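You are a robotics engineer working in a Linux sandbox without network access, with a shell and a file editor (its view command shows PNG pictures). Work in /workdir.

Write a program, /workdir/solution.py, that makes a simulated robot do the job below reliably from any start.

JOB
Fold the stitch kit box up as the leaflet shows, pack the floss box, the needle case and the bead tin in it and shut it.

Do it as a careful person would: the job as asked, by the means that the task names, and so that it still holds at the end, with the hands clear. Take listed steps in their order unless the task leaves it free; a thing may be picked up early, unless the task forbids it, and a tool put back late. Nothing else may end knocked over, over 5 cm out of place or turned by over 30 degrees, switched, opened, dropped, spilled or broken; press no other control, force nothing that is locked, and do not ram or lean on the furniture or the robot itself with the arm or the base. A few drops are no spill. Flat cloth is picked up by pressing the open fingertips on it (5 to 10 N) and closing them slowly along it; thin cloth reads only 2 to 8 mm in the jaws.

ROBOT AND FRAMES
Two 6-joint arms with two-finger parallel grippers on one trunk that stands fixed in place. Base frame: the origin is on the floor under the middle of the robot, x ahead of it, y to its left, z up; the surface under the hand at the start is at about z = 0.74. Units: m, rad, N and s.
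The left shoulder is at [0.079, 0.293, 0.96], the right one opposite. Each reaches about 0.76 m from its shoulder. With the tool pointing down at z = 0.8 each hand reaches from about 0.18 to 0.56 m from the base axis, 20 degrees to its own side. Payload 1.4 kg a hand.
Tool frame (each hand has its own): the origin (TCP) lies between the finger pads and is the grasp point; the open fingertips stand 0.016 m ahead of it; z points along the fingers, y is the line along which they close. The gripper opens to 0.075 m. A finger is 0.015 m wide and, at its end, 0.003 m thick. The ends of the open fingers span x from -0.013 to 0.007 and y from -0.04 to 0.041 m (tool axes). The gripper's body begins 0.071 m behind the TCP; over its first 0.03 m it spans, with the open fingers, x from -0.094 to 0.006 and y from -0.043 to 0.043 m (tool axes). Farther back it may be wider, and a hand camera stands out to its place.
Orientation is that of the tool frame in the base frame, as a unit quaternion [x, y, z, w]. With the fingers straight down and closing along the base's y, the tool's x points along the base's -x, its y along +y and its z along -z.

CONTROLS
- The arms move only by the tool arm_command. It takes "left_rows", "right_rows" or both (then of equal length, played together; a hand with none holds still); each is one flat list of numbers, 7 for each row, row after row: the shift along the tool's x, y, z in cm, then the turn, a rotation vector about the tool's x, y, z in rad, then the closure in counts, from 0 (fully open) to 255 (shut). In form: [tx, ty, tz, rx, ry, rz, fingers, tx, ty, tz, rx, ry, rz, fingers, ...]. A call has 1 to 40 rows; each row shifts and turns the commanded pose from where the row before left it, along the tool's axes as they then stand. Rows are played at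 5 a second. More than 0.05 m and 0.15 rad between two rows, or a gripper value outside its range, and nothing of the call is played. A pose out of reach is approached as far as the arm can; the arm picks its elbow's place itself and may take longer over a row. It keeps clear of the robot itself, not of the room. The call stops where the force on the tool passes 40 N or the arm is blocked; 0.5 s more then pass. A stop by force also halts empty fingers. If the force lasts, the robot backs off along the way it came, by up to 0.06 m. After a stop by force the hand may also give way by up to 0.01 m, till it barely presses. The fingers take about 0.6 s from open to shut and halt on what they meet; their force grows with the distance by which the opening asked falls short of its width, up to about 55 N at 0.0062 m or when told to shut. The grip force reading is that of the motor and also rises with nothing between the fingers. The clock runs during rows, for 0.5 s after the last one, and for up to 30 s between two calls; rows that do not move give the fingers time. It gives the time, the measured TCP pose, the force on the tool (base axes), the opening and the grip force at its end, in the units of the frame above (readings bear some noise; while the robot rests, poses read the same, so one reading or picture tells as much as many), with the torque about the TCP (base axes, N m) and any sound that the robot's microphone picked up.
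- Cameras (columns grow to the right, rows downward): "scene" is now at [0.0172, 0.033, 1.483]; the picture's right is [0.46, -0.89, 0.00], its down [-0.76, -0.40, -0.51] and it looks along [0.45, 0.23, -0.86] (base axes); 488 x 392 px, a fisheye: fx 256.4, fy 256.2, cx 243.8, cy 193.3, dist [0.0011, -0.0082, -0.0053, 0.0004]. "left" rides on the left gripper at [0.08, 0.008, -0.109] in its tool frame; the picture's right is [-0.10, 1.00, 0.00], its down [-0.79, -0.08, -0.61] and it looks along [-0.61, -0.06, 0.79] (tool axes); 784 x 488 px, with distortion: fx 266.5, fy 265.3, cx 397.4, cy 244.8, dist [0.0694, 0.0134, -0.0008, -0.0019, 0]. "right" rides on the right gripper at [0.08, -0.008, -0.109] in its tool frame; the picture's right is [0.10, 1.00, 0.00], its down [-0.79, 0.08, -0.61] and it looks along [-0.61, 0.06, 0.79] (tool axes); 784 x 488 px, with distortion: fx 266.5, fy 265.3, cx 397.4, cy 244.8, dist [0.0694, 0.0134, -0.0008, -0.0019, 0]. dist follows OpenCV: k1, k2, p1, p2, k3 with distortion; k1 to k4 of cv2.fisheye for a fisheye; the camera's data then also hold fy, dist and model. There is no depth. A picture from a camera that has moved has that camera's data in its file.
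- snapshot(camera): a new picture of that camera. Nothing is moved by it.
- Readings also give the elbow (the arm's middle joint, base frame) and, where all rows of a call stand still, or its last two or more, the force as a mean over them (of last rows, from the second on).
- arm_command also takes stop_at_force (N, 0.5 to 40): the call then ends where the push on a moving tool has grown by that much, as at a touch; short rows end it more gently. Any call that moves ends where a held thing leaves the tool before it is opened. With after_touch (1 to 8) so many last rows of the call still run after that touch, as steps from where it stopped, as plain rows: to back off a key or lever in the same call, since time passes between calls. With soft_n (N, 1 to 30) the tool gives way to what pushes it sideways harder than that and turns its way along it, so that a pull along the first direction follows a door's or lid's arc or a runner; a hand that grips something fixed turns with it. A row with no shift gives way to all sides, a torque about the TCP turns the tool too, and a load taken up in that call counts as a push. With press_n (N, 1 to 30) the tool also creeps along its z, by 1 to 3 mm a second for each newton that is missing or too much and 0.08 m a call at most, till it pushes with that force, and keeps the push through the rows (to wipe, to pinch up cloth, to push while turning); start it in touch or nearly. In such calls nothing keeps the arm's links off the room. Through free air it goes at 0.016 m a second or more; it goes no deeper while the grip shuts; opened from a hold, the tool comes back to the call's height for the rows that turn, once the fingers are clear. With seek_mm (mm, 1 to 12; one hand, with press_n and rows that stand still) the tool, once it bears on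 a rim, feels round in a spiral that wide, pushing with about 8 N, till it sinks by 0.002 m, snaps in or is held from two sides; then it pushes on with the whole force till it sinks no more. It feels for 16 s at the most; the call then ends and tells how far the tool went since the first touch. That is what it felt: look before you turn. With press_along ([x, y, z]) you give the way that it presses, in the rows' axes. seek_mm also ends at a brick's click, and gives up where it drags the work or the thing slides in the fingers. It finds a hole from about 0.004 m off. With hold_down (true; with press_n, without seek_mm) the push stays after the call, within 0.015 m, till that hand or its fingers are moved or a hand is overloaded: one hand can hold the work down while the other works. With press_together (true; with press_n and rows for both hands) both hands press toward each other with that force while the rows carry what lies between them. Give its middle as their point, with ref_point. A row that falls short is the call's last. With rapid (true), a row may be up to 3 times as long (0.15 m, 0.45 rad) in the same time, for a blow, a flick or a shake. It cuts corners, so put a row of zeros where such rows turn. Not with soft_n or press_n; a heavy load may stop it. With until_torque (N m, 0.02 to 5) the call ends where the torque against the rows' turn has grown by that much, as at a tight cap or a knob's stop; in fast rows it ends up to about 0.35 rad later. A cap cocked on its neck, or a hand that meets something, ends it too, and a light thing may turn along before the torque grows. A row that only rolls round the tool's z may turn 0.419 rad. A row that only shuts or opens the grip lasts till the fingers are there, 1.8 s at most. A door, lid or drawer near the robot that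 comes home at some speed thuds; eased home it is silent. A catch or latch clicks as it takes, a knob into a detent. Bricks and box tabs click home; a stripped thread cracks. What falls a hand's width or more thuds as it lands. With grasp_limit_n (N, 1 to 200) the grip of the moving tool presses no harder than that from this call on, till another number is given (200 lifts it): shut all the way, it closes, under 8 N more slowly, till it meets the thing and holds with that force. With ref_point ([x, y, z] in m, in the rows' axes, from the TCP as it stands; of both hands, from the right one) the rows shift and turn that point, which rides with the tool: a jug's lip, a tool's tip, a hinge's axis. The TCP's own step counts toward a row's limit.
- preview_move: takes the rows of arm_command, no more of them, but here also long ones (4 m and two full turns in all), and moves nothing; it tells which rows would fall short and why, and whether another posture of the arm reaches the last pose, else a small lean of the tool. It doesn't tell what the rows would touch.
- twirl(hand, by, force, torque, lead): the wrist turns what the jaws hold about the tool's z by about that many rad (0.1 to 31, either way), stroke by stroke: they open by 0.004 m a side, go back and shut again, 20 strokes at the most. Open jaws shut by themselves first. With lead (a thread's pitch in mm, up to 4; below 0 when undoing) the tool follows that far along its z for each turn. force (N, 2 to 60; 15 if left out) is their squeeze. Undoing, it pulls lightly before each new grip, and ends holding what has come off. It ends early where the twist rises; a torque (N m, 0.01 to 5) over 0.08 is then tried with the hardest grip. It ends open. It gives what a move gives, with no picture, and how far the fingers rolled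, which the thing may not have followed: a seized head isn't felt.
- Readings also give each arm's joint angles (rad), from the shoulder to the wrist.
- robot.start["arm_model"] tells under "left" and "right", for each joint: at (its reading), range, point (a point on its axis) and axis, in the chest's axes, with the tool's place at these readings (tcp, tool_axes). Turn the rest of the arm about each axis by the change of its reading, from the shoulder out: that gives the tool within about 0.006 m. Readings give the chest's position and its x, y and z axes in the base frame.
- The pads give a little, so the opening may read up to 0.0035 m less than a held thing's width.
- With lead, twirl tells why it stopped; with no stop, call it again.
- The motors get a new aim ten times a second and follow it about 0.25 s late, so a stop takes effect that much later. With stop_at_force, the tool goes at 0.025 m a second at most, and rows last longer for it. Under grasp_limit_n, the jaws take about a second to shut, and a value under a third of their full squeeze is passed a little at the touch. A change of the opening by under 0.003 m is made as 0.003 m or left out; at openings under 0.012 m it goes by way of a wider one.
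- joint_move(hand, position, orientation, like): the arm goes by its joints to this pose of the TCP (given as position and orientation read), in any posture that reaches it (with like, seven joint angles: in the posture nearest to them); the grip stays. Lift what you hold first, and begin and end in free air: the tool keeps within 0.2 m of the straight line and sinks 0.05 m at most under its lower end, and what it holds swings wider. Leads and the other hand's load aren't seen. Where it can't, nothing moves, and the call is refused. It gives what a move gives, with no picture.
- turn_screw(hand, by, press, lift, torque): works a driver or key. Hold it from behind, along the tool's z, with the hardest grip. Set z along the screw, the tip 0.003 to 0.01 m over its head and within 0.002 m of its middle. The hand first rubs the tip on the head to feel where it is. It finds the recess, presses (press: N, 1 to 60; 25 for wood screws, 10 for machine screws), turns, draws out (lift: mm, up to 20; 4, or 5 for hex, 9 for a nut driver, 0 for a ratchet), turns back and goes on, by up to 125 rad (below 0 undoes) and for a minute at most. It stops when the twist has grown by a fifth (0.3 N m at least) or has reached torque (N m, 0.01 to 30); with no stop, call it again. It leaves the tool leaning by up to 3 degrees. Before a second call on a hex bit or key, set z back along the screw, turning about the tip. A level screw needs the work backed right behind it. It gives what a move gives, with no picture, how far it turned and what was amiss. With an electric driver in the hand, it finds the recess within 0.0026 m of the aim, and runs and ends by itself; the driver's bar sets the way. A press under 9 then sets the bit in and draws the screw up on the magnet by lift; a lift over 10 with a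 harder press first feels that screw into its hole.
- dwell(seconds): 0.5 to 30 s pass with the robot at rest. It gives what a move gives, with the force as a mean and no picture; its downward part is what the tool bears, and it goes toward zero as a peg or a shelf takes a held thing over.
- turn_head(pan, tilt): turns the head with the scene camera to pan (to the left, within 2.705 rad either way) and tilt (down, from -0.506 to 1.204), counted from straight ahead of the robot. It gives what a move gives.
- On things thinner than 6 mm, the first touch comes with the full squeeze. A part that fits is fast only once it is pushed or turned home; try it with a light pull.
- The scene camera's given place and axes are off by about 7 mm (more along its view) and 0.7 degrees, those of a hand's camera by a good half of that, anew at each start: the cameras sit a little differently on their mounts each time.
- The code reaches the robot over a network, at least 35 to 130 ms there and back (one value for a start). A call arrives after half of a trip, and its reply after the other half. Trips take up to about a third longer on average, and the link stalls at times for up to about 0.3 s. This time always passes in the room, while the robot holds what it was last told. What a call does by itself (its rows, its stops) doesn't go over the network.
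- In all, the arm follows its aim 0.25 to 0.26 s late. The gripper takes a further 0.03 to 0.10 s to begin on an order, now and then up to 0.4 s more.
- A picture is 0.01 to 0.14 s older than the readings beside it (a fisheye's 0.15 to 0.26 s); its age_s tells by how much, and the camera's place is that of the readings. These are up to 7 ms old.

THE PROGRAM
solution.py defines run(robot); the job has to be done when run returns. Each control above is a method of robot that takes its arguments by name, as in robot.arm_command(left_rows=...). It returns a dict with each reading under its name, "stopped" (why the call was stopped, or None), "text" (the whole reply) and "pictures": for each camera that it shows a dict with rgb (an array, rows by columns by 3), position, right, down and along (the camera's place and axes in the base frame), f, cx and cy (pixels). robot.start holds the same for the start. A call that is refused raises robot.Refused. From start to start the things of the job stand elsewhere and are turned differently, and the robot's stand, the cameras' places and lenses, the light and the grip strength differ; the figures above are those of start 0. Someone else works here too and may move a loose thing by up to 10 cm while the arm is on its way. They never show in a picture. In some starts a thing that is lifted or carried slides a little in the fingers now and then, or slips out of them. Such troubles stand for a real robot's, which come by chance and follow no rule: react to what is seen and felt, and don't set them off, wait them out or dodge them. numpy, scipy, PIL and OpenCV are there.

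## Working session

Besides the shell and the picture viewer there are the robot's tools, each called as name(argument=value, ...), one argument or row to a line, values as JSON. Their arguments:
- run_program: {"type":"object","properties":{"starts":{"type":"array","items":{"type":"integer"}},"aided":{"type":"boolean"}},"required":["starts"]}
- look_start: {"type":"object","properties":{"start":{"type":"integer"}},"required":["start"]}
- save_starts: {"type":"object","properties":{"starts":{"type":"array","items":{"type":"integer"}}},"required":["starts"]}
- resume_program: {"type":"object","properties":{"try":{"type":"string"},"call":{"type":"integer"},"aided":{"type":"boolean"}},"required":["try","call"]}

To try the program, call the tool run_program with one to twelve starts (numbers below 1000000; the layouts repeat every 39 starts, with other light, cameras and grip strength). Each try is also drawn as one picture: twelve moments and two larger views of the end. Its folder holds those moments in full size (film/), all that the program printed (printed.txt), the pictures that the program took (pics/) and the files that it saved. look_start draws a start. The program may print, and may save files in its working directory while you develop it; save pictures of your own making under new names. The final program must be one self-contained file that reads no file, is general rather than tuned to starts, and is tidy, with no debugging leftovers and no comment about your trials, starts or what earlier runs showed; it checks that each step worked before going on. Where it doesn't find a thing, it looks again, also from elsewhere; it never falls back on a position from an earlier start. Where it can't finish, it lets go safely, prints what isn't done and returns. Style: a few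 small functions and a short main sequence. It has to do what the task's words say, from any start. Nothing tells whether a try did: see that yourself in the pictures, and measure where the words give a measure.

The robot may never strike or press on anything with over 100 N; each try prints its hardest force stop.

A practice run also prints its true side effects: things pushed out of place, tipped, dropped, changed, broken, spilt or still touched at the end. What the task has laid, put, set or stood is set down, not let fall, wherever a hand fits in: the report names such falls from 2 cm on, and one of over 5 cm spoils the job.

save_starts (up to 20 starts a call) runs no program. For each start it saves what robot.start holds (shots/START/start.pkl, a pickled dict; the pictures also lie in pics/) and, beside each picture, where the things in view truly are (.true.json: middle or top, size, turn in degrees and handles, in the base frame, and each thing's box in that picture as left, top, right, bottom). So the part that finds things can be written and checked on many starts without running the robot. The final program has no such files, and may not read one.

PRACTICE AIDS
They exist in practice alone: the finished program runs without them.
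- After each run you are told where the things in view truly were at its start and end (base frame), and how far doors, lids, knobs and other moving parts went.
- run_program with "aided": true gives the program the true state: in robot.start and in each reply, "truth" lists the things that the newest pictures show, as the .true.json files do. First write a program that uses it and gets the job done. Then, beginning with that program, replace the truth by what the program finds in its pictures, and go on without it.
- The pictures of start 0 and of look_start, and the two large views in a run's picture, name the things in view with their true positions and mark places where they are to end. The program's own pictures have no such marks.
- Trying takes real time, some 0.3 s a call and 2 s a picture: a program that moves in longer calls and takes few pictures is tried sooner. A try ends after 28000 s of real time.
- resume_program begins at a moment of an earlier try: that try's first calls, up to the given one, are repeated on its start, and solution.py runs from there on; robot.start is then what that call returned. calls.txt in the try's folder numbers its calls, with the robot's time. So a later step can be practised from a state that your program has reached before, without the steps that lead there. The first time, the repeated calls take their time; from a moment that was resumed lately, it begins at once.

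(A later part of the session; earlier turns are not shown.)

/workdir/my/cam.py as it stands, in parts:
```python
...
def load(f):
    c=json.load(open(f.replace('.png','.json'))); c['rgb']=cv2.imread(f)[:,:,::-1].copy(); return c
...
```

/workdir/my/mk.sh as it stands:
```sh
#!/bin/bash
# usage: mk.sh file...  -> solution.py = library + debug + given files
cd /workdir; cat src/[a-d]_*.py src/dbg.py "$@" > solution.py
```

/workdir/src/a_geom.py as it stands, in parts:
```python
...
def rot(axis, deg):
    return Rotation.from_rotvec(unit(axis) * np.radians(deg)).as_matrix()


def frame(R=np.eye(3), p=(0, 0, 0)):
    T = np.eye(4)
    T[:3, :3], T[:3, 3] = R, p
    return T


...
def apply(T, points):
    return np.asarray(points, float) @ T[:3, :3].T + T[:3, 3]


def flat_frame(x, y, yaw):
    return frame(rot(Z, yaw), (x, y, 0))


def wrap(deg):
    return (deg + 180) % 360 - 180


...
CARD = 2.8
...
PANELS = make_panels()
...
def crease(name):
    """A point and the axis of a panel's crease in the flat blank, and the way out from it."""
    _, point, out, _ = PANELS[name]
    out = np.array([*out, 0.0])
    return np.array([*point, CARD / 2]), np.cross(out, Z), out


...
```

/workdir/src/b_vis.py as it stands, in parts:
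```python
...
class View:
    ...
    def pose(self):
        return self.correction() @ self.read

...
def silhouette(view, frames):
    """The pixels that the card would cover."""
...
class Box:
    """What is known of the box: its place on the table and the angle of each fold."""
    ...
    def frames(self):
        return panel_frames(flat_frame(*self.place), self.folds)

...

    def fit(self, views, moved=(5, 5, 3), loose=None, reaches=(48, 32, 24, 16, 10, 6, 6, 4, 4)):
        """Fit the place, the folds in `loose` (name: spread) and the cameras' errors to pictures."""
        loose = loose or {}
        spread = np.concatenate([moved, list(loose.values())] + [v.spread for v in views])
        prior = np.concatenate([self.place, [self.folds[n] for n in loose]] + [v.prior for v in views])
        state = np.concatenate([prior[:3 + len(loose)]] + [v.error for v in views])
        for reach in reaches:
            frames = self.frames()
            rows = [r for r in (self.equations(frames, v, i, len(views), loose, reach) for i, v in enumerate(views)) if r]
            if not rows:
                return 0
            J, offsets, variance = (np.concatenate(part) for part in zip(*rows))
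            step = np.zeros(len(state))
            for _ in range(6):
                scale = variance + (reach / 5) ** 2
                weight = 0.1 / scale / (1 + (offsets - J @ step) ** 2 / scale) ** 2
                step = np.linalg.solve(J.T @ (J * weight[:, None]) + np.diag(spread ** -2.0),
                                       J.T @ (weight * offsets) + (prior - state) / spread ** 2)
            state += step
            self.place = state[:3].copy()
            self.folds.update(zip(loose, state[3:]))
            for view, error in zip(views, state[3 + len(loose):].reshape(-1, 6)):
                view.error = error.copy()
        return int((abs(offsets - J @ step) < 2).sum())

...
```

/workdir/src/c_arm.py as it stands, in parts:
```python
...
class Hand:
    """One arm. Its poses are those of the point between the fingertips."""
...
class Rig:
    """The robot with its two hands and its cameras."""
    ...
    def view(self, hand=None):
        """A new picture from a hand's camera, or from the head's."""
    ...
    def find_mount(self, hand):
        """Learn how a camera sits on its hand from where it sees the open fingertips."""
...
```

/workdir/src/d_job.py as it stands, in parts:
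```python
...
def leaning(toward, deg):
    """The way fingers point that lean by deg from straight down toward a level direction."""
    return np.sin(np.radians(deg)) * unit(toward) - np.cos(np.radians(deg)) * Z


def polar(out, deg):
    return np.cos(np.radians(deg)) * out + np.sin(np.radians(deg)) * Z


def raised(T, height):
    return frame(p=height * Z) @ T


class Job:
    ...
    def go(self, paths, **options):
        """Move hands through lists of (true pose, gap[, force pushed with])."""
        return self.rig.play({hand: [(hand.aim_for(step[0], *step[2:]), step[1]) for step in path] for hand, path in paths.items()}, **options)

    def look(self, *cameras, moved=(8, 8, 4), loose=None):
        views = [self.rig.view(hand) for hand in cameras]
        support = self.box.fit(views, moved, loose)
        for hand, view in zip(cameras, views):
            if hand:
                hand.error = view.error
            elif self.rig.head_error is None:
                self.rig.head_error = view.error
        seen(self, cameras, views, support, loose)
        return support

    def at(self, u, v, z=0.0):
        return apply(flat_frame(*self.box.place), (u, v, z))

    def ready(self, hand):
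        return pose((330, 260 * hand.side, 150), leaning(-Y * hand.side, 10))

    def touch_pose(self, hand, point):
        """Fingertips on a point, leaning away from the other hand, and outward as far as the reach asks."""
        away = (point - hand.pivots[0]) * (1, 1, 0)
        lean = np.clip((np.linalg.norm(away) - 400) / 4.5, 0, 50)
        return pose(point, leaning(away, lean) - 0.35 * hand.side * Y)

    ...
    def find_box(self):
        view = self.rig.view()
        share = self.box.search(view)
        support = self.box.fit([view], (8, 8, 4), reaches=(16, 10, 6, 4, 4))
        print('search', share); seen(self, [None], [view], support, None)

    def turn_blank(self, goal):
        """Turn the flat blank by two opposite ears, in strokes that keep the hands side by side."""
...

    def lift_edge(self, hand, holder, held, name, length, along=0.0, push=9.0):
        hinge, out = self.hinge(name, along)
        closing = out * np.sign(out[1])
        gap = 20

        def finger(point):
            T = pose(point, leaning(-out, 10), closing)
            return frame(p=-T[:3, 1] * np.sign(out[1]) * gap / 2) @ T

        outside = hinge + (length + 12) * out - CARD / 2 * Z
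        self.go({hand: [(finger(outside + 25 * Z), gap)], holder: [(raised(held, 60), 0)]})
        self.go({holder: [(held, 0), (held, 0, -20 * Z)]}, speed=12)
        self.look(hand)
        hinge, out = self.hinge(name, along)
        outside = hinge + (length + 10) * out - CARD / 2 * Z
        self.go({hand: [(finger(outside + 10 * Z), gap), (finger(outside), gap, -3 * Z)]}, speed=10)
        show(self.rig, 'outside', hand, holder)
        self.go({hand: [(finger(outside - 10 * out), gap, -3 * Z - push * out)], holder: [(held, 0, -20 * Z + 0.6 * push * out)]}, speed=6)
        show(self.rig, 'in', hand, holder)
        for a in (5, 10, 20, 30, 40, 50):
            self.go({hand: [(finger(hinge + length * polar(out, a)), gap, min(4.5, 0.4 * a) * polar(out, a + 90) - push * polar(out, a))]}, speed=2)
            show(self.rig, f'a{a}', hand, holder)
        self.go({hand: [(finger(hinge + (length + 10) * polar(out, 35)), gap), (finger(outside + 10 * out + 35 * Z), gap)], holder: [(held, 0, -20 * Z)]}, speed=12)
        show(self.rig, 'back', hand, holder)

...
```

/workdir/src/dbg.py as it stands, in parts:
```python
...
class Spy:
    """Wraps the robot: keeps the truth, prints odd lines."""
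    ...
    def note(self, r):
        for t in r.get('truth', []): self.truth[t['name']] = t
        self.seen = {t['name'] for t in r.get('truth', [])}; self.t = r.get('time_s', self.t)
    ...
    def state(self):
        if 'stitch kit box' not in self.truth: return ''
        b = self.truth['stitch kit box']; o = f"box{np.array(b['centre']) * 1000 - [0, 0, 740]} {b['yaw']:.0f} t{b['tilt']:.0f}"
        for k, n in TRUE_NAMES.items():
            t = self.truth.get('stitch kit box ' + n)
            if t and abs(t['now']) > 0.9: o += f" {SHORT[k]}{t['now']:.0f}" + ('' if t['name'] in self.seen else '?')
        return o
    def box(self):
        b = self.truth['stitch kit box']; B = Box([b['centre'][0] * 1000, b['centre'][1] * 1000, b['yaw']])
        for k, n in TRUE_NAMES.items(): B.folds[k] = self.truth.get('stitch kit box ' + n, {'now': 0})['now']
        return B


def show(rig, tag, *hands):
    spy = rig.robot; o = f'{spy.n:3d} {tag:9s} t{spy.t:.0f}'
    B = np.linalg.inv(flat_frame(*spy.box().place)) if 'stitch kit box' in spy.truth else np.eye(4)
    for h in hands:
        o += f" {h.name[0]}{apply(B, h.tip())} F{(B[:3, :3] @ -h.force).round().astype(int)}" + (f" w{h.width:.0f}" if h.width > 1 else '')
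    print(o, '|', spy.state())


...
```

```bash
cd /workdir; for s in 4 19 9; do echo == $s; sed -n '6,34p' runs/026_start$s/printed.txt | grep -v look | cut -c1-150 | head -24; done
```

```text
== 4
 10 down      t10 l[103.8 101.4   5.7] F[-5 -1 -6] r[-113.   -93.4    5.5] F[-1  0 -6] | box[436.  48.   1.] -1 t0
 11 dragged   t15 l[ 77.1 133.3   3.3] F[-2  5 -3] r[ -90.9 -124.2    7.1] F[ 4 -4 -7] | box[385.   6.   2.] 78 t0
search 0.7582575900356632
 15 down      t20 l[111.2  98.9   3. ] F[ 1  0 -5] r[-107.9  -92.7    5. ] F[-1 -2 -6] | box[385.   5.   1.] 78 t0
 16 dragged   t21 l[106.1 107.9   3.5] F[-2 -1 -6] r[-106.6 -105.4    8. ] F[ 0  1 -3] | box[384.   0.   1.] 89 t0
search 0.7263352334864392
 22 outside   t30 r[-134.     3.9    0.6] F[ 2 -5 -5] w20 l[21.3  3.7  0.2] F[ -1  -1 -22] | box[383.   0.   1.] 89 t0
 23 in        t32 r[-117.2    2.3    2.3] F[10 -1 -4] w21 l[18.8  4.4  1. ] F[ -5   2 -21] | box[383.   0.   1.] 89 t0
 24 a5        t35 r[-116.9    2.1    6.5] F[10  2  2] w21 l[18.7  4.6  0.9] F[ -6   0 -22] | box[383.   0.   1.] 89 t0 LS4
 25 a10       t37 r[-116.     2.4   11.9] F[10  1  2] w21 l[18.7  4.6  0.9] F[ -6   0 -21] | box[383.   0.   1.] 89 t0 LS11
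 26 a20       t38 r[-114.2    2.3   18.2] F[10  0  2] w21 l[18.8  4.6  0.9] F[ -7   0 -22] | box[383.   0.   1.] 89 t0 LS18
 27 a30       t39 r[-112.7    2.1   22.2] F[10  0  2] w21 l[18.8  4.6  0.9] F[ -5   0 -22] | box[383.   0.   1.] 89 t0 LS24
 28 a40       t40 r[-59.9  -0.5  40.8] F[-1  1  0] w20 l[18.6  4.6  0.9] F[ -5   0 -21] | box[383.   0.   1.] 89 t0 LS6
 29 a50       t41 r[-56.9  -2.4  43.3] F[ 1 -5  0] w20 l[18.6  4.6  0.9] F[ -5   0 -22] | box[383.   0.   1.] 89 t0 LS6
 30 back      t43 r[-139.8    4.1   34.8] F[-1  2  1] w20 l[20.5  4.6  0.5] F[ -2  -1 -22] | box[383.   0.   1.] 89 t0 LS6
 33 under     t47 r[-128.6    1.4    3.7] F[ 6  4 -3] | box[383.   0.   1.] 89 t0 LS5
 34 a30       t50 r[-124.5    1.4   18.9] F[ 8 -2  2] | box[383.   0.   1.] 89 t0 LS23
 35 a60       t51 r[-103.3    1.7   38.2] F[4 0 2] | box[383.   0.   1.] 89 t0 LS60
 36 a90       t52 r[-83.8   1.3  40.4] F[4 6 4] | box[383.   0.   1.] 89 t0 LS89
 37 a110      t53 r[-72.7   3.   38.7] F[ 4 -2 -3] | box[383.   0.   1.] 89 t0 LS106
 38 a123      t54 r[-69.4   4.9  32.6] F[ 4 -1 -3] | box[383.   0.   1.] 89 t0 LS115
 39 a133      t55 r[-63.5   5.   29.4] F[ 4 -2 -4] | box[383.   0.   1.] 89 t0 LS127
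 40 dwelt     t62 r[-63.3   5.   29.4] F[ 4 -1 -3] | box[383.   0.   1.] 89 t0 LS128
 41 off       t64 r[-130.2    5.2   68.3] F[1 3 2] | box[383.   0.   1.] 89 t0 LS74
== 19
 10 down      t9 l[105.3  96.8   0.9] F[ 6 -2 -6] r[-109.7 -101.5    2.8] F[ 4  2 -7] | box[433.  48.   1.] -1 t0
 11 dragged   t14 l[ 83.8 121.3   3.3] F[-1  4 -4] r[ -98.7 -125.6    3.6] F[ 0  1 -1] | box[383.   8.   2.] 81 t0
search 0.7517580921940406
 15 down      t18 l[107.7  94.5   2.6] F[ 0 -2 -5] r[-114.8  -93.7    2.6] F[ 1 -3 -6] | box[383.   8.   1.] 81 t0
 16 dragged   t20 l[104.5  99.7   3. ] F[ 0 -1 -4] r[-108.  -110.6    3.6] F[ 0  4 -1] | box[378.   2.   2.] 89 t0
search 0.7101218823477143
 22 outside   t28 r[-139.3    1.7    1.6] F[ 2 -1 -5] w20 l[16.4  1.9 -0.9] F[ -3  -3 -21] | box[378.   2.   1.] 90 t0
 23 in        t31 r[-123.7    0.3    2.7] F[10 -3 -2] w21 l[14.7  2.1 -0.2] F[ -6  -2 -21] | box[378.   2.   1.] 90 t0
 24 a5        t33 r[-123.2    0.1    6. ] F[10  1  2] w21 l[14.7  2.1 -0.2] F[ -6  -1 -22] | box[378.   2.   1.] 90 t0 LS4
 25 a10       t35 r[-122.6    0.    11. ] F[9 0 3] w21 l[14.7  2.1 -0.2] F[ -6  -2 -22] | box[378.   2.   1.] 90 t0 LS10
 26 a20       t36 r[-121.7    0.2   15.1] F[11  0  3] w21 l[14.7  2.1 -0.2] F[ -7  -1 -22] | box[378.   2.   1.] 90 t0 LS15
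 27 a30       t37 r[-119.4    0.1   22.4] F[13 -4  1] w21 l[14.7  2.1 -0.2] F[ -6  -1 -21] | box[378.   2.   1.] 90 t0 LS24
 28 a40       t38 r[-117.3   -0.1   26.8] F[8 5 2] w21 l[14.8  2.1 -0.2] F[ -6  -2 -22] | box[378.   2.   1.] 90 t0 LS30
 29 a50       t39 r[-115.7    0.5   29.5] F[14 -3 -1] w21 l[14.7  2.1 -0.2] F[ -7  -2 -21] | box[378.   2.   1.] 90 t0 LS34
 30 back      t41 r[-145.3    2.4   36.1] F[-2  2  2] w20 l[16.8  1.2 -0.6] F[  0   0 -22] | box[378.   2.   1.] 90 t0 LS11
 33 under     t45 r[-133.4    0.7    1.8] F[ 6 -3 -2] | box[378.   2.   1.] 90 t0 LS6
 34 a30       t46 r[-125.     0.1   24.2] F[8 5 2] | box[378.   2.   1.] 90 t0 LS34
 35 a60       t48 r[-104.4    0.8   37.2] F[4 2 1] | box[378.   2.   1.] 90 t0 LS66
 36 a90       t49 r[-85.9   1.3  39.7] F[4 0 2] | box[378.   2.   1.] 90 t0 LS93
 37 a110      t50 r[-74.5   2.5  38.5] F[ 4 -2 -3] | box[378.   2.   1.] 90 t0 LS109
 38 a123      t51 r[-69.2   1.8  34.7] F[ 4 -2 -3] | box[378.   2.   1.] 90 t0 LS118
 39 a133      t52 r[-64.1   1.7  30.9] F[ 2  1 -4] | box[378.   2.   1.] 90 t0 LS127
 40 dwelt     t58 r[-63.9   1.6  30.8] F[ 1  1 -3] | box[378.   2.   1.] 90 t0 LS128
 41 off       t60 r[-132.4    4.3   68.3] F[-1  1  2] | box[378.   2.   1.] 90 t0 LS74
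== 9
   >>10 right hand out of reach, approached as far as the arm can: row 6 (row 6: the arm would meet the robot's body; short by 0.009 m and 0.035 rad)
 10 down      t9 l[113.   95.5   4.3] F[ 3 -1 -7] r[-105.8  -98.9    6.5] F[ 2  1 -7] | box[367.  91.   1.] 5 t0
   >>11 stopped in row 22 (left hand): the force on the tool passed its limit at 40 N (the readings are from after the stop); the commanded pose is no
 11 dragged   t14 l[90.8 89.4  5.5] F[ 1 -2 -1] r[ -77.7 -131.4    2. ] F[ 2 -1 -1] | box[354.  17.   2.] 52 t0
search 0.7308717945848028
 15 down      t20 l[109.5  92.1   4.5] F[ -1  -2 -10] r[-104.4 -111.3    2.6] F[ 0  1 -9] | box[349.  14.   1.] 62 t0
 16 dragged   t22 l[ 92.6 103.9   5.3] F[-1  4 -5] r[-110.1 -117.6    8.8] F[ 0  3 -3] | box[384.   6.   1.] 87 t0
search 0.7444331742089392
 22 outside   t31 r[-134.5  -11.3   -0.1] F[ 1  0 -7] w20 l[17.9 -3.1  1.8] F[ -2  -1 -24] | box[383.   7.   1.] 87 t0
 23 in        t34 r[-114.3  -12.3    1.9] F[10 -2 -4] w21 l[15.9 -3.   2.7] F[ -7  -2 -24] | box[383.   7.   1.] 87 t0
 24 a5        t37 r[-113.9  -12.8    4.3] F[9 1 3] w21 l[16.  -2.9  2.7] F[ -7  -2 -25] | box[383.   7.   1.] 87 t0 LS1
 25 a10       t39 r[-113.3  -13.     9.2] F[10  0  5] w21 l[16.  -2.9  2.7] F[ -7  -1 -24] | box[383.   7.   1.] 87 t0 LS7
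 26 a20       t40 r[-112.5  -12.5   13.9] F[10  1  2] w21 l[16.1 -2.9  2.7] F[ -6  -1 -24] | box[383.   7.   1.] 87 t0 LS13
 27 a30       t41 r[-65.3 -14.7  34.6] F[-1  5  4] w20 l[15.9 -2.9  2.7] F[ -7   0 -24] | box[383.   7.   1.] 87 t0
 28 a40       t42 r[-54.5 -18.1  42.7] F[ 1 -2  1] w20 l[15.9 -2.9  2.7] F[ -7   0 -24] | box[383.   7.   1.] 87 t0
 29 a50       t44 r[-54.2 -19.   44.5] F[ 3 -5  0] w20 l[15.9 -2.9  2.7] F[ -6  -1 -25] | box[383.   7.   1.] 87 t0
 30 back      t46 r[-140.8  -10.    32.2] F[-1  3  1] w20 l[18.3 -2.4  1.6] F[ -2   1 -24] | box[383.   7.   1.] 87 t0
 33 under     t50 r[-130.2   -9.9    2.2] F[ 9 -3 -7] | box[383.   7.   1.] 87 t0
 34 a30       t52 r[-99.2 -12.6  34.7] F[0 0 0] | box[383.   7.   1.] 87 t0
 35 a60       t53 r[-84.3 -10.2  46.2] F[ 1 -1  0] | box[383.   7.   1.] 87 t0
 36 a90       t54 r[-69.1  -8.1  45.4] F[0 2 1] | box[383.   7.   1.] 87 t0
 37 a110      t56 r[-62.3  -9.7  38.5] F[ 2 -5 -2] | box[383.   7.   1.] 87 t0
 38 a123      t56 r[-61.5  -7.7  29.3] F[ 2 -2 -1] | box[383.   7.   1.] 87 t0
 39 a133      t58 r[-58.5  -7.8  20.1] F[1 3 0] | box[383.   7.   1.] 87 t0
```

```bash
cd /workdir; python3 - <<'E'
s=open('src/b_vis.py').read()
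s=s.replace('''    def fit(self, views,''','''    def scan(self, views, name, angles):
        """Set a fold to that of these angles whose outline agrees best with the pictures."""
        def agreement(angle):
            self.folds[name] = angle
            return sum((silhouette(view, self.frames()) * view.card).sum() for view in views)
        self.folds[name] = float(max(angles, key=agreement))

    def fit(self, views,''')
open('src/b_vis.py','w').write(s)
s=open('src/d_job.py').read()
a=s.index('    def lift_edge(')
s=s[:a]+'''    def hold(self, hand, u, v):
        """Press the card down at a point; gives the hand's pose."""
        held = pose(self.at(u, v, CARD), leaning(-Y * hand.side, 25) + self.touch_pose(hand, self.at(u, v))[0, 2] * X)
        self.go({hand: [(raised(held, 65), 0)]}, speed=40)
        self.go({hand: [(held, 0), (held, 0, -18 * Z)]}, speed=14)
        return held

    def let_go(self, hand, held):
        self.go({hand: [(held, 0), (raised(held, 70), 0)]})

    def lift_edge(self, hand, holder, held, name, length, along=0.0, push=10.0, lifting=6.5, top=50):
        """Raise a flat panel's edge: push a finger pad against it and carry it up by friction."""
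        gap = 20

        def finger(point):
            T = pose(point, leaning(-out, 12), out * np.sign(out[1]))
            return frame(p=-T[:3, 1] * np.sign(out[1]) * gap / 2) @ T

        for _ in range(5):
            hinge, out = self.hinge(name, along)
            self.go({hand: [(finger(hinge + (length + 14) * out + 30 * Z), gap)], holder: [(held, 0, -18 * Z)]}, speed=40)
            self.look(hand)
            hinge, out = self.hinge(name, along)
            edge = hinge + length * out - CARD / 2 * Z
            self.go({hand: [(finger(edge + 11 * out + 8 * Z), gap), (finger(edge + 10 * out), gap, -3 * Z), (finger(edge), gap, -3 * Z - push * out)],
                     holder: [(held, 0, -18 * Z)] * 2 + [(held, 0, -18 * Z + 0.6 * push * out)]}, speed=9)
            show(self.rig, 'in', hand, holder)
            self.go({hand: [(finger(hinge + length * polar(out, a)), gap, min(lifting, 0.5 * a) * polar(out, a + 90) - push * polar(out, a)) for a in (5, 13, 25, top)]}, speed=3)
            show(self.rig, 'up', hand, holder)
            corner = hand.tip() + gap / 2 * out - hinge
            angle = np.degrees(np.arctan2(corner[2], corner @ out))
            held_on = hand.force @ polar(out, angle) > 0.5 * push
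            self.go({hand: [(finger(hinge + (length + 12) * polar(out, angle)), gap), (finger(edge + 20 * out + 38 * Z), gap)], holder: [(held, 0, -18 * Z)]}, speed=15)
            show(self.rig, f'back {angle:.0f} {held_on}', hand)
            if held_on and angle > 0.6 * top:
                self.box.folds[name] = 0.55 * (angle - 10)
                return True
        return False

    def fold_over(self, hand, name, length, angle, along=0.0, seconds=6):
        radius = length - 13

        def finger(point):
            return pose(point, leaning(-out, 42), out * np.sign(out[1]))

        hinge, out = self.hinge(name, along)
        self.go({hand: [(finger(hinge + (length + 20) * out + 25 * Z), 0)]})
        self.look(hand, loose={name: 10})
        hinge, out = self.hinge(name, along)
        self.go({hand: [(finger(hinge + (length + 14) * out + 2 * Z), 0), (finger(hinge + radius * out + 2 * Z), 0, -1 * Z - 2 * out)] +
                 [(finger(hinge + radius * polar(out, a) - 4 * polar(out, a + 90)), 0, 6.5 * polar(out, a + 90)) for a in (*range(20, angle - 10, 25), angle)]}, speed=8)
        show(self.rig, 'over', hand)
        self.rig.note(self.rig.robot.dwell(seconds=seconds))
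        show(self.rig, 'dwelt', hand)
        self.go({hand: [(finger(hinge + radius * polar(out, 100)), 0), (finger(hinge + 45 * out + 70 * Z), 0)]}, speed=20)
        self.box.folds[name] = 0.57 * angle

    def carry(self, hand, grip, goal):
        """Take the box by an upright wall and slide it to a place. grip: the hand's pose in box axes."""
        self.go({hand: [(raised(flat_frame(*self.box.place) @ grip, 55), 45)]}, speed=40)
        self.look(hand)
        start = self.box.place
        way = np.array([*(goal[:2] - start[:2]), wrap(goal[2] - start[2])])
        track = [flat_frame(*start + s * way) @ grip for s in np.linspace(0, 1, 2 + int(abs(way[2]) / 15))]
        self.go({hand: [(track[0], 45), (track[0], 0)]}, speed=20, wait=3, grasp_limit_n=25)
        show(self.rig, 'gripped', hand)
        self.go({hand: [(T, 0) for T in track[1:]]}, speed=20)
        show(self.rig, 'carried', hand)
        self.go({hand: [(track[-1], 40)] * 2 + [(raised(track[-1], 60), 40)]}, speed=20)
        self.box.place = start + way

    def fold_ear(self, hand, name, angle=135):
        """Swing an ear in round its upright crease with the shut fingers as a peg."""
        def peg(turn, lift=0):
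            T = self.box.frames()[PANELS[name][0]]
            point, axis, out = crease(name)
            root = apply(T, point + name[1] * 108 * X)
            radial, onward = (T[:3, :3] @ polar(out, a) for a in (turn, turn + 90))
            tip = root + 36 * radial - 9 * onward
            away = (root - hand.pivots[0]) * (1, 1, 0)
            lean = np.degrees(np.arcsin(np.clip((np.linalg.norm(away) - 420) / 186, 0, 0.8)))
            return pose(tip + lift * Z, leaning(away, lean) - 0.15 * hand.side * Y, rot(Z, -hand.side * 35 * (root[0] < 330)) @ Y), onward

        self.go({hand: [(peg(-25, 50)[0], 0)]}, speed=40)
        self.look(hand)
        self.go({hand: [(peg(-25, 45)[0], 0), (peg(-25)[0], 0)] + [(peg(a)[0], 0, 2.5 * peg(a)[1]) for a in (*range(10, angle - 10, 25), angle)]}, speed=12)
        show(self.rig, 'ear', hand)
        self.rig.note(self.rig.robot.dwell(seconds=3))
        show(self.rig, 'dwelt', hand)
        self.go({hand: [(peg(100, 5)[0], 0), (peg(65, 15)[0], 0), (peg(60, 50)[0], 0)]}, speed=20)
        self.box.folds[name] = 0.57 * angle
'''
s=s.replace('''    def look(self, *cameras, moved=(8, 8, 4), loose=None):
        views = [self.rig.view(hand) for hand in cameras]
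''','''    def look(self, *cameras, moved=(8, 8, 4), loose=None, unknown=None):
        views = [self.rig.view(hand) for hand in cameras]
        if unknown:
            self.box.fit(views, moved, loose)
            self.box.scan(views, unknown, range(0, 130, 6))
            loose = {**(loose or {}), unknown: 6}
''')
open('src/d_job.py','w').write(s)
E
cat > src/harness.py <<'E'


def run(robot):
    import pickle, sys, traceback, os
    out = sys.stdout; sys.stdout = open('log.txt', 'w', buffering=1)
    if RESUME:
        d = pickle.load(open(RESUME, 'rb'))
        j = Job.__new__(Job); j.__dict__.update(d['job']); j.rig = Rig.__new__(Rig); j.rig.__dict__.update(d['rig'])
        j.rig.robot = Spy(robot); j.rig.robot.n = d['n']; j.rig.robot.truth = {**d['truth'], **j.rig.robot.truth}
        hs = []
        for hd in d['hands']:
            h = Hand.__new__(Hand); h.__dict__.update(hd); hs.append(h)
        j.left, j.right = j.rig.left, j.rig.right = j.rig.hands = hs
        j.box = Box((0, 0, 0)); j.box.__dict__.update(d['box'])
    else:
        j = Job(Spy(robot))
    try:
        for st in STAGES:
            print('=====', st.__name__); ok = st(j); spy = j.rig.robot
            d = dict(job={k: v for k, v in j.__dict__.items() if k not in ('rig', 'left', 'right', 'box')}, rig={k: v for k, v in j.rig.__dict__.items() if k not in ('robot', 'left', 'right', 'hands')},
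                     hands=[h.__dict__ for h in j.rig.hands], box=j.box.__dict__, n=spy.n, truth=spy.truth)
            pickle.dump(d, open(st.__name__ + '.pkl', 'wb'))
            print('#####', st.__name__, 'call', spy.n, f't{spy.t:.0f}', ok, spy.state())
            if ok is False: break
    except Exception:
        traceback.print_exc(file=sys.stdout); print('CRASH', file=out)
    sys.stdout = out
E
cat > my/e2.py <<'E'

def begin(j):
    spy=j.rig.robot; L,R=j.left,j.right
    j.box=Box((400,100,0))
    j.go({h:[(j.ready(h),75)] for h in (L,R)},speed=45)
    spy.turn_head(pan=0.0,tilt=1.1)
    for h in (L,R): print(j.rig.find_mount(h),h.mount)
    j.find_box(); j.look(None,L,R)
    return j.turn_blank(np.array([378,0,90.]))
def sides(j):
    L,R=j.left,j.right
    for h,o,s in((R,L,-1),(L,R,1)):
        j.go({h:[(pose(j.at(s*150,0,75),leaning(-Y*h.side,12)),0)]},speed=40)
        held=j.hold(o,-s*15,0)
        if not j.lift_edge(h,o,held,('side',s),47.9): return False
        j.fold_over(h,('side',s),47.9,138)
        j.let_go(o,held)
        j.look(None,o,unknown=('side',s))
def to_g(j):
    L,R=j.left,j.right
    j.go({R:[(j.ready(R),0)]},speed=45)
    j.carry(L,pose((90,0,20),leaning(-Y,15),X),np.array([385,60,0.]))
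    j.look(None,L,moved=(15,15,10),loose={('side',1):5,('side',-1):5})
def ears(j):
    L,R=j.left,j.right
    j.held=j.hold(L,0,40)
    for s in(-1,1):
        j.fold_ear(R,('front ear',s))
    j.go({R:[(pose(j.at(0,-150,70),leaning(Y,12)),20)]})
    j.look(None,R)
RESUME=None; STAGES=[begin,sides,to_g,ears]
E
sed -i 's#"\$@"#"$@" src/harness.py#' my/mk.sh; my/mk.sh my/e2.py
```

```text
(no output)
```

run_program(
  starts=[4,19],
  aided=true,
)

```text
start 4: the program ran to its end; ended at 84 s after 46 calls; force stops 0; side effects: hw box is still touched; picture: runs/027_start4/film.png
truly, at the start (base frame, m): stitch kit box middle [0.436, 0.048, 0.741], turned -1.0 degrees; floss box middle [0.277, -0.214, 0.75], turned 67.0 degrees; stitch kit box inside top [0.436, 0.05, 0.743], turned -1.0 degrees; needle case middle [0.373, -0.355, 0.748], turned 9.0 degrees; bead tin middle [0.365, -0.244, 0.749], turned 149.0 degrees; stitch kit box left side middle [0.325, 0.05, 0.741], turned to 0.0 degrees (shut 90.0, open 0.0); stitch kit box left front ear middle [0.323, -0.047, 0.741], turned to -0.0 degrees (shut 90.0, open 0.0); stitch kit box left back ear middle [0.327, 0.145, 0.741], turned to 0.0 degrees (shut 90.0, open 0.0); stitch kit box front wall middle [0.434, -0.047, 0.741], turned to -0.0 degrees (shut 90.0, open 0.0); stitch kit box wall top middle [0.433, -0.075, 0.741], turned to -0.0 degrees (shut 90.0, open 0.0); stitch kit box inner wall middle [0.433, -0.102, 0.741], turned to 0.0 degrees (shut 90.0, open 0.0); stitch kit box back wall middle [0.437, 0.144, 0.741], turned to -0.0 degrees (shut 90.0, open 0.0); stitch kit box left lid wing middle [0.339, 0.239, 0.741], turned to 0.0 degrees (shut 90.0, open 0.0); stitch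 kit box right side middle [0.546, 0.046, 0.741], turned to 0.0 degrees (shut 90.0, open 0.0); stitch kit box lid middle [0.439, 0.235, 0.741], turned to -0.0 degrees (shut 90.0, open 0.0); stitch kit box right front ear middle [0.544, -0.051, 0.741], turned to -0.0 degrees (shut 90.0, open 0.0)
truly, at the end (base frame, m): stitch kit box middle [0.385, -0.001, 0.741], turned 90.0 degrees; floss box middle [0.277, -0.214, 0.75], turned 67.0 degrees; stitch kit box inside top [0.384, -0.001, 0.743], turned 90.0 degrees; needle case middle [0.373, -0.355, 0.748], turned 9.0 degrees; bead tin middle [0.365, -0.244, 0.749], turned 149.0 degrees; stitch kit box left side middle [0.385, -0.1, 0.762], turned to 56.9 degrees (shut 90.0, open 0.0); stitch kit box right side middle [0.386, 0.11, 0.742], turned to 0.1 degrees (shut 90.0, open 0.0); stitch kit box front wall middle [0.481, -0.001, 0.742], turned to 0.0 degrees (shut 90.0, open 0.0); stitch kit box back wall middle [0.289, 0.0, 0.742], turned to 0.1 degrees (shut 90.0, open 0.0); stitch kit box left back ear middle [0.29, -0.1, 0.762], turned to 0.2 degrees (shut 90.0, open 0.0); stitch kit box left front ear middle [0.482, -0.101, 0.762], turned to -0.0 degrees (shut 90.0, open 0.0); stitch kit box right back ear middle [0.29, 0.11, 0.742], turned to 0.1 degrees (shut 90.0, open 0.0); stitch kit box wall top middle [0.508, -0.001, 0.742], turned to -0.0 degrees (shut 90.0, open 0.0); stitch kit box right front ear middle [0.483, 0.109, 0.742], turned to 0.2 degrees (shut 90.0, open 0.0); stitch kit box inner wall middle [0.535, -0.001, 0.742], turned to -0.0 degrees (shut 90.0, open 0.0); stitch kit box lid middle [0.199, 0.0, 0.741], turned to -0.2 degrees (shut 90.0, open 0.0)
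truly, parts that move: stitch kit box left side turns from 90 (shut) to 0 (open) degrees: 0 at the start, 0 to 113.8 on the way, 56.9 at the end; stitch kit box left front ear turns from 90 (shut) to 0 (open) degrees: -0 at the start, -0 to -0 on the way, -0 at the end; stitch kit box left back ear turns from 90 (shut) to 0 (open) degrees: 0 at the start, 0 to 0.2 on the way, 0.2 at the end; stitch kit box front wall turns from 90 (shut) to 0 (open) degrees: -0 at the start, -0 to 0.1 on the way, 0 at the end; stitch kit box wall top turns from 90 (shut) to 0 (open) degrees: -0 at the start, -0 to -0 on the way, -0 at the end; stitch kit box inner wall turns from 90 (shut) to 0 (open) degrees: 0 at the start, 0 to 0 on the way, -0 at the end; stitch kit box back wall turns from 90 (shut) to 0 (open) degrees: -0 at the start, -0 to 0.1 on the way, 0.1 at the end; stitch kit box left lid wing turns from 90 (shut) to 0 (open) degrees: 0 at the start, 0 to 0 on the way, 0 at the end

start 19: the program ran to its end; ended at 136 s after 73 calls; force stops 0; side effects: hw box is still touched; picture: runs/027_start19/film.png
truly, at the start (base frame, m): stitch kit box middle [0.433, 0.048, 0.741], turned -1.0 degrees; floss box middle [0.342, -0.232, 0.75], turned 161.0 degrees; stitch kit box inside top [0.433, 0.05, 0.743], turned -1.0 degrees; needle case middle [0.529, -0.203, 0.748], turned -123.0 degrees; bead tin middle [0.316, -0.334, 0.749], turned -19.0 degrees; stitch kit box left side middle [0.322, 0.049, 0.741], turned to 0.0 degrees (shut 90.0, open 0.0); stitch kit box left front ear middle [0.321, -0.049, 0.741], turned to -0.0 degrees (shut 90.0, open 0.0); stitch kit box left back ear middle [0.323, 0.144, 0.741], turned to 0.0 degrees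 (shut 90.0, open 0.0); stitch kit box front wall middle [0.432, -0.048, 0.741], turned to -0.0 degrees (shut 90.0, open 0.0); stitch kit box wall top middle [0.432, -0.075, 0.741], turned to -0.0 degrees (shut 90.0, open 0.0); stitch kit box back wall middle [0.434, 0.144, 0.741], turned to -0.0 degrees (shut 90.0, open 0.0); stitch kit box inner wall middle [0.432, -0.102, 0.741], turned to 0.0 degrees (shut 90.0, open 0.0); stitch kit box left lid wing middle [0.334, 0.238, 0.741], turned to 0.0 degrees (shut 90.0, open 0.0); stitch kit box lid middle [0.435, 0.234, 0.741], turned to 0.0 degrees (shut 90.0, open 0.0); stitch kit box right side middle [0.544, 0.047, 0.741], turned to 0.0 degrees (shut 90.0, open 0.0); stitch kit box right front ear middle [0.543, -0.051, 0.741], turned to -0.0 degrees (shut 90.0, open 0.0)
truly, at the end (base frame, m): stitch kit box middle [0.39, 0.059, 0.741], turned 1.0 degrees; floss box middle [0.342, -0.232, 0.75], turned 161.0 degrees; stitch kit box inside top [0.39, 0.061, 0.743], turned 1.0 degrees; needle case middle [0.529, -0.203, 0.748], turned -123.0 degrees; bead tin middle [0.316, -0.334, 0.749], turned -19.0 degrees; stitch kit box back wall middle [0.389, 0.155, 0.741], turned to 0.2 degrees (shut 90.0, open 0.0); stitch kit box inner wall middle [0.392, -0.091, 0.742], turned to 1.4 degrees (shut 90.0, open 0.0); stitch kit box wall top middle [0.392, -0.064, 0.742], turned to 0.2 degrees (shut 90.0, open 0.0); stitch kit box right back ear middle [0.48, 0.156, 0.765], turned to -0.3 degrees (shut 90.0, open 0.0); stitch kit box right side middle [0.481, 0.06, 0.765], turned to 78.4 degrees (shut 90.0, open 0.0); stitch kit box front wall middle [0.392, -0.037, 0.741], turned to -0.0 degrees (shut 90.0, open 0.0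); stitch kit box left back ear middle [0.297, 0.153, 0.765], turned to 0.0 degrees (shut 90.0, open 0.0); stitch kit box left side middle [0.298, 0.058, 0.765], turned to 77.0 degrees (shut 90.0, open 0.0); stitch kit box right front ear middle [0.483, -0.037, 0.765], turned to 0.7 degrees (shut 90.0, open 0.0); stitch kit box left front ear middle [0.3, -0.04, 0.765], turned to 1.1 degrees (shut 90.0, open 0.0); stitch kit box lid middle [0.387, 0.245, 0.742], turned to 0.0 degrees (shut 90.0, open 0.0)
truly, parts that move: stitch kit box left side turns from 90 (shut) to 0 (open) degrees: 0 at the start, 0 to 132.1 on the way, 77 at the end; stitch kit box left front ear turns from 90 (shut) to 0 (open) degrees: -0 at the start, -0.1 to 1.3 on the way, 1.1 at the end; stitch kit box left back ear turns from 90 (shut) to 0 (open) degrees: 0 at the start, 0 to 0.2 on the way, 0 at the end; stitch kit box front wall turns from 90 (shut) to 0 (open) degrees: -0 at the start, -0 to 0.1 on the way, -0 at the end; stitch kit box wall top turns from 90 (shut) to 0 (open) degrees: -0 at the start, -0 to 0.3 on the way, 0.2 at the end; stitch kit box back wall turns from 90 (shut) to 0 (open) degrees: -0 at the start, -0.1 to 0.4 on the way, 0.2 at the end; stitch kit box inner wall turns from 90 (shut) to 0 (open) degrees: 0 at the start, 0 to 1.4 on the way, 1.4 at the end; stitch kit box left lid wing turns from 90 (shut) to 0 (open) degrees: 0 at the start, 0 to 0.1 on the way, 0.1 at the end
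```

```bash
cd /workdir; for s in 4 19; do echo == $s; sed -n '/===== sides/,$p' runs/027_start$s/log.txt | cut -c1-170; done
```

```text
== 4
===== sides
 23 look n97 place[381.3   2.5  90. ] r[-1.6  0.5 -2.2 -1.2 -0.3  0.8] | box[385.  -1.   1.] 90 t0
 24 in        t33 r[-116.3    4.7    2.7] F[12 -2 -3] w21 l[18.9  5.8  1.5] F[ -6   0 -19] | box[385.  -1.   1.] 90 t0
 25 up        t37 r[-45.1  -1.9  52.7] F[ 3 -6  0] w20 l[18.7  5.8  1.5] F[ -7  -1 -19] | box[385.  -1.   1.] 90 t0 LS3
 26 back 119 False t40 r[-138.5    6.3   36.8] F[-1  2  0] w20 | box[385.  -1.   1.] 90 t0 LS3
 28 look n95 place[381.9   2.8  90.2] r[-1.7 -0.  -2.6 -1.  -0.4  0.8] | box[385.  -1.   1.] 90 t0 LS3
 29 in        t44 r[-116.3    5.1    2.5] F[13 -3 -3] w21 l[19.   6.   1.7] F[ -6  -1 -18] | box[385.  -1.   1.] 90 t0 LS2
 30 up        t49 r[-73.9   4.1  41.8] F[ 6 -2  0] w21 l[19.   6.   1.5] F[ -7  -1 -19] | box[385.  -1.   1.] 90 t0 LS89
 31 back 88 False t51 r[-138.8    5.6   37.3] F[-1  1  1] w20 | box[385.  -1.   1.] 90 t0 LS45
 33 look n41 place[382.    2.8  90. ] r[-1.3  0.  -1.2 -1.3 -0.2  0.7] | box[385.  -1.   1.] 90 t0 LS45
 34 in        t55 r[-95.1   2.7   8.8] F[ 8 -4 -3] w20 l[18.8  5.9  1.6] F[ -8  -1 -19] | box[385.  -1.   1.] 90 t0 LS87
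 35 up        t60 r[-61.    1.5  42.3] F[ 5 -6 -1] w21 l[18.7  5.9  1.7] F[ -7  -1 -18] | box[385.  -1.   1.] 90 t0 LS110
 36 back 106 False t62 r[-138.2    6.9   36.7] F[ 0  2 -1] w20 | box[385.  -1.   1.] 90 t0 LS58
 38 look n40 place[382.    2.7  89.9] r[-1.   0.  -0.7 -1.5 -0.1  0.7] | box[385.  -1.   1.] 90 t0 LS58
 39 in        t66 r[-94.8   2.9   7.2] F[ 6  3 -2] w20 l[18.7  5.8  1.4] F[ -7  -2 -20] | box[385.  -1.   1.] 90 t0 LS87
 40 up        t71 r[-57.2  -0.5  46.2] F[ 4 -2  0] w20 l[18.7  5.8  1.5] F[ -6   0 -20] | box[385.  -1.   1.] 90 t0 LS114
 41 back 109 False t73 r[-138.7    5.1   37. ] F[-2  2  1] w20 | box[385.  -1.   1.] 90 t0 LS56
 43 look n40 place[382.1   2.7  89.8] r[-0.8  0.1 -0.  -1.6 -0.1  0.6] | box[385.  -1.   1.] 90 t0 LS56
 44 in        t78 r[-94.9   2.6   7.4] F[ 5  2 -3] w20 l[18.8  5.8  1.6] F[ -6   1 -18] | box[385.  -1.   1.] 90 t0 LS87
 45 up        t82 r[-58.   -1.6  45. ] F[2 3 1] w20 l[18.7  5.8  1.6] F[ -6   0 -19] | box[385.  -1.   1.] 90 t0 LS114
 46 back 109 False t84 r[-138.9    4.9   36.5] F[-1  3  1] w20 | box[385.  -1.   1.] 90 t0 LS57
##### sides call 46 t84 False box[385.  -1.   1.] 90 t0 LS57
== 19
===== sides
 23 look n109 place[378.7   0.5  90.6] r[ 1.3 -1.9 -0.8  0.3 -1.  -3.5] | box[378.   2.   1.] 90 t0
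 24 in        t31 r[-122.6   -1.3    2.4] F[12 -1 -3] w21 l[17.8 -1.  -0.4] F[ -8  -2 -20] | box[378.   2.   1.] 90 t0
 25 up        t35 r[-101.4   -1.1   42.8] F[10  1 -6] w21 l[17.8 -1.  -0.4] F[ -8   0 -19] | box[378.   2.   1.] 90 t0 LS57
 26 back 61 True t38 r[-144.2    0.3   39.5] F[-1  2  1] w20 | box[379.   2.   1.] 90 t0 LS30
 28 look n75 place[378.8   0.1  90.6] LS28 r[ 0.8 -0.9 -0.1 -0.2  0.7 -2.4] | box[379.   2.   1.] 90 t0 LS30
 29 over      t45 r[-59.7   2.1  29.6] F[ 2 -2 -5] | box[379.   2.   1.] 90 t0 LS132
 30 dwelt     t52 r[-59.6   2.   29.5] F[ 2 -1 -4] | box[379.   2.   1.] 90 t0 LS132
 34 look n366 place[377.8  -0.6  90.6] LS78 h[-0.2  1.2 -6.2  0.1 -0.   0.1] l[-1.4 -5.7  2.9 -1.9 -2.3  0. ] | box[378.   2.   2.] 90 t0 LS77
 39 look n94 place[377.2  -0.   90.7] l[-0.5 -4.5  0.5 -1.7 -2.8  0.2] | box[378.   2.   1.] 90 t0 LS77
 40 in        t66 l[119.    2.6   3.5] F[-12  -3   0] w20 r[-20.2   5.2  -0.2] F[  6  -1 -19] | box[378.   2.   1.] 90 t0 LS77
 41 up        t70 l[101.    2.   41.2] F[-9  6 -4] w20 r[-20.3   5.2  -0.2] F[  6   0 -19] | box[378.   2.   1.] 90 t0 LS77 RS52
 42 back 56 True t72 l[141.3   4.5  38.8] F[ 1  3 -1] w20 | box[378.   2.   1.] 90 t0 LS77 RS28
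 44 look n103 place[376.9  -0.   91. ] RS25 l[-0.  -3.2 -0.4 -1.  -3.2  0.1] | box[378.   2.   1.] 90 t0 LS77 RS28
 45 over      t80 l[55.3  4.9 28.7] F[-1 -2 -4] | box[378.   2.   1.] 90 t0 LS77 RS134
 46 dwelt     t86 l[55.1  5.  28.8] F[-2 -2 -4] | box[378.   2.   1.] 90 t0 LS77 RS134
 50 look n299 place[377.4  -0.8  90.5] RS78 h[-0.2  1.2 -6.2  0.1 -0.   0.1] r[-1.1 -1.7  0.6  0.5  0.1 -3.5] | box[378.   2.   2.] 90 t0 LS77 RS78
##### sides call 50 t90 None box[378.   2.   2.] 90 t0 LS77 RS78
===== to_g
 53 look n106 place[378.9   2.8  90.2] l[-1.4 -5.8  2.3 -2.1 -2.1 -0.3] | box[378.   2.   2.] 90 t0 LS77 RS78
 54 gripped   t99 l[87.9 -0.6 21.6] F[ 0  1 -1] w2 | box[378.   3.   2.] 90 t0 LS77 RS90
 55 carried   t103 l[85.9  0.7 22.1] F[ 9 -5 -1] w2 | box[390.  59.   2.] 1 t0 LS76 RS91
 58 look n441 place[389.8  56.6   0.4] RS79 LS77 h[-0.2  1.2 -6.2  0.1 -0.   0.1] l[-0.1 -5.9  1.6 -2.3 -2.6  0.2] | box[389.  59.   2.] 0 t0 LS76 RS78
##### to_g call 58 t105 None box[389.  59.   2.] 0 t0 LS76 RS78
===== ears
 62 look n235 place[389.8  56.3   1.2] r[-0.8 -0.8 -3.2  0.7 -1.4 -3.1] | box[389.  59.   1.] 0 t0 LS76 RS78
 63 ear       t117 r[-77.8 -50.5  34.7] F[ 7  8 -1] | box[390.  59.   1.] 1 t0 LS117 LFE1 RS78
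 64 dwelt     t121 r[-77.7 -50.3  34.9] F[ 2  3 -2] | box[390.  59.   1.] 1 t0 LS117 LFE1 RS78
 67 look n78 place[389.6  55.1   1.9] r[-0.4  0.7  0.3  0.8 -1.1 -3.5] | box[390.  59.   1.] 1 t0 LS77 LFE1 RS78
 68 ear       t129 r[ 86.7 -48.3  48.3] F[-5 -1 -2] | box[390.  59.   1.] 1 t0 IW1 LS77 LFE1 RS100
 69 dwelt     t133 r[ 80.7 -43.1  46.6] F[ 0  1 -2] | box[390.  59.   1.] 1 t0 IW1 LS77 LFE1 RS78
 73 look n467 place[390.4  56.5   1. ] h[-0.2  1.2 -6.2  0.1 -0.   0.1] r[-0.2  1.   0.1  0.4 -0.7 -3.5] | box[390.  59.   1.] 1 t0 IW1 LS77 LFE1 RS78
##### ears call 73 t136 None box[390.  59.   1.] 1 t0 IW1 LS77 LFE1 RS78
```

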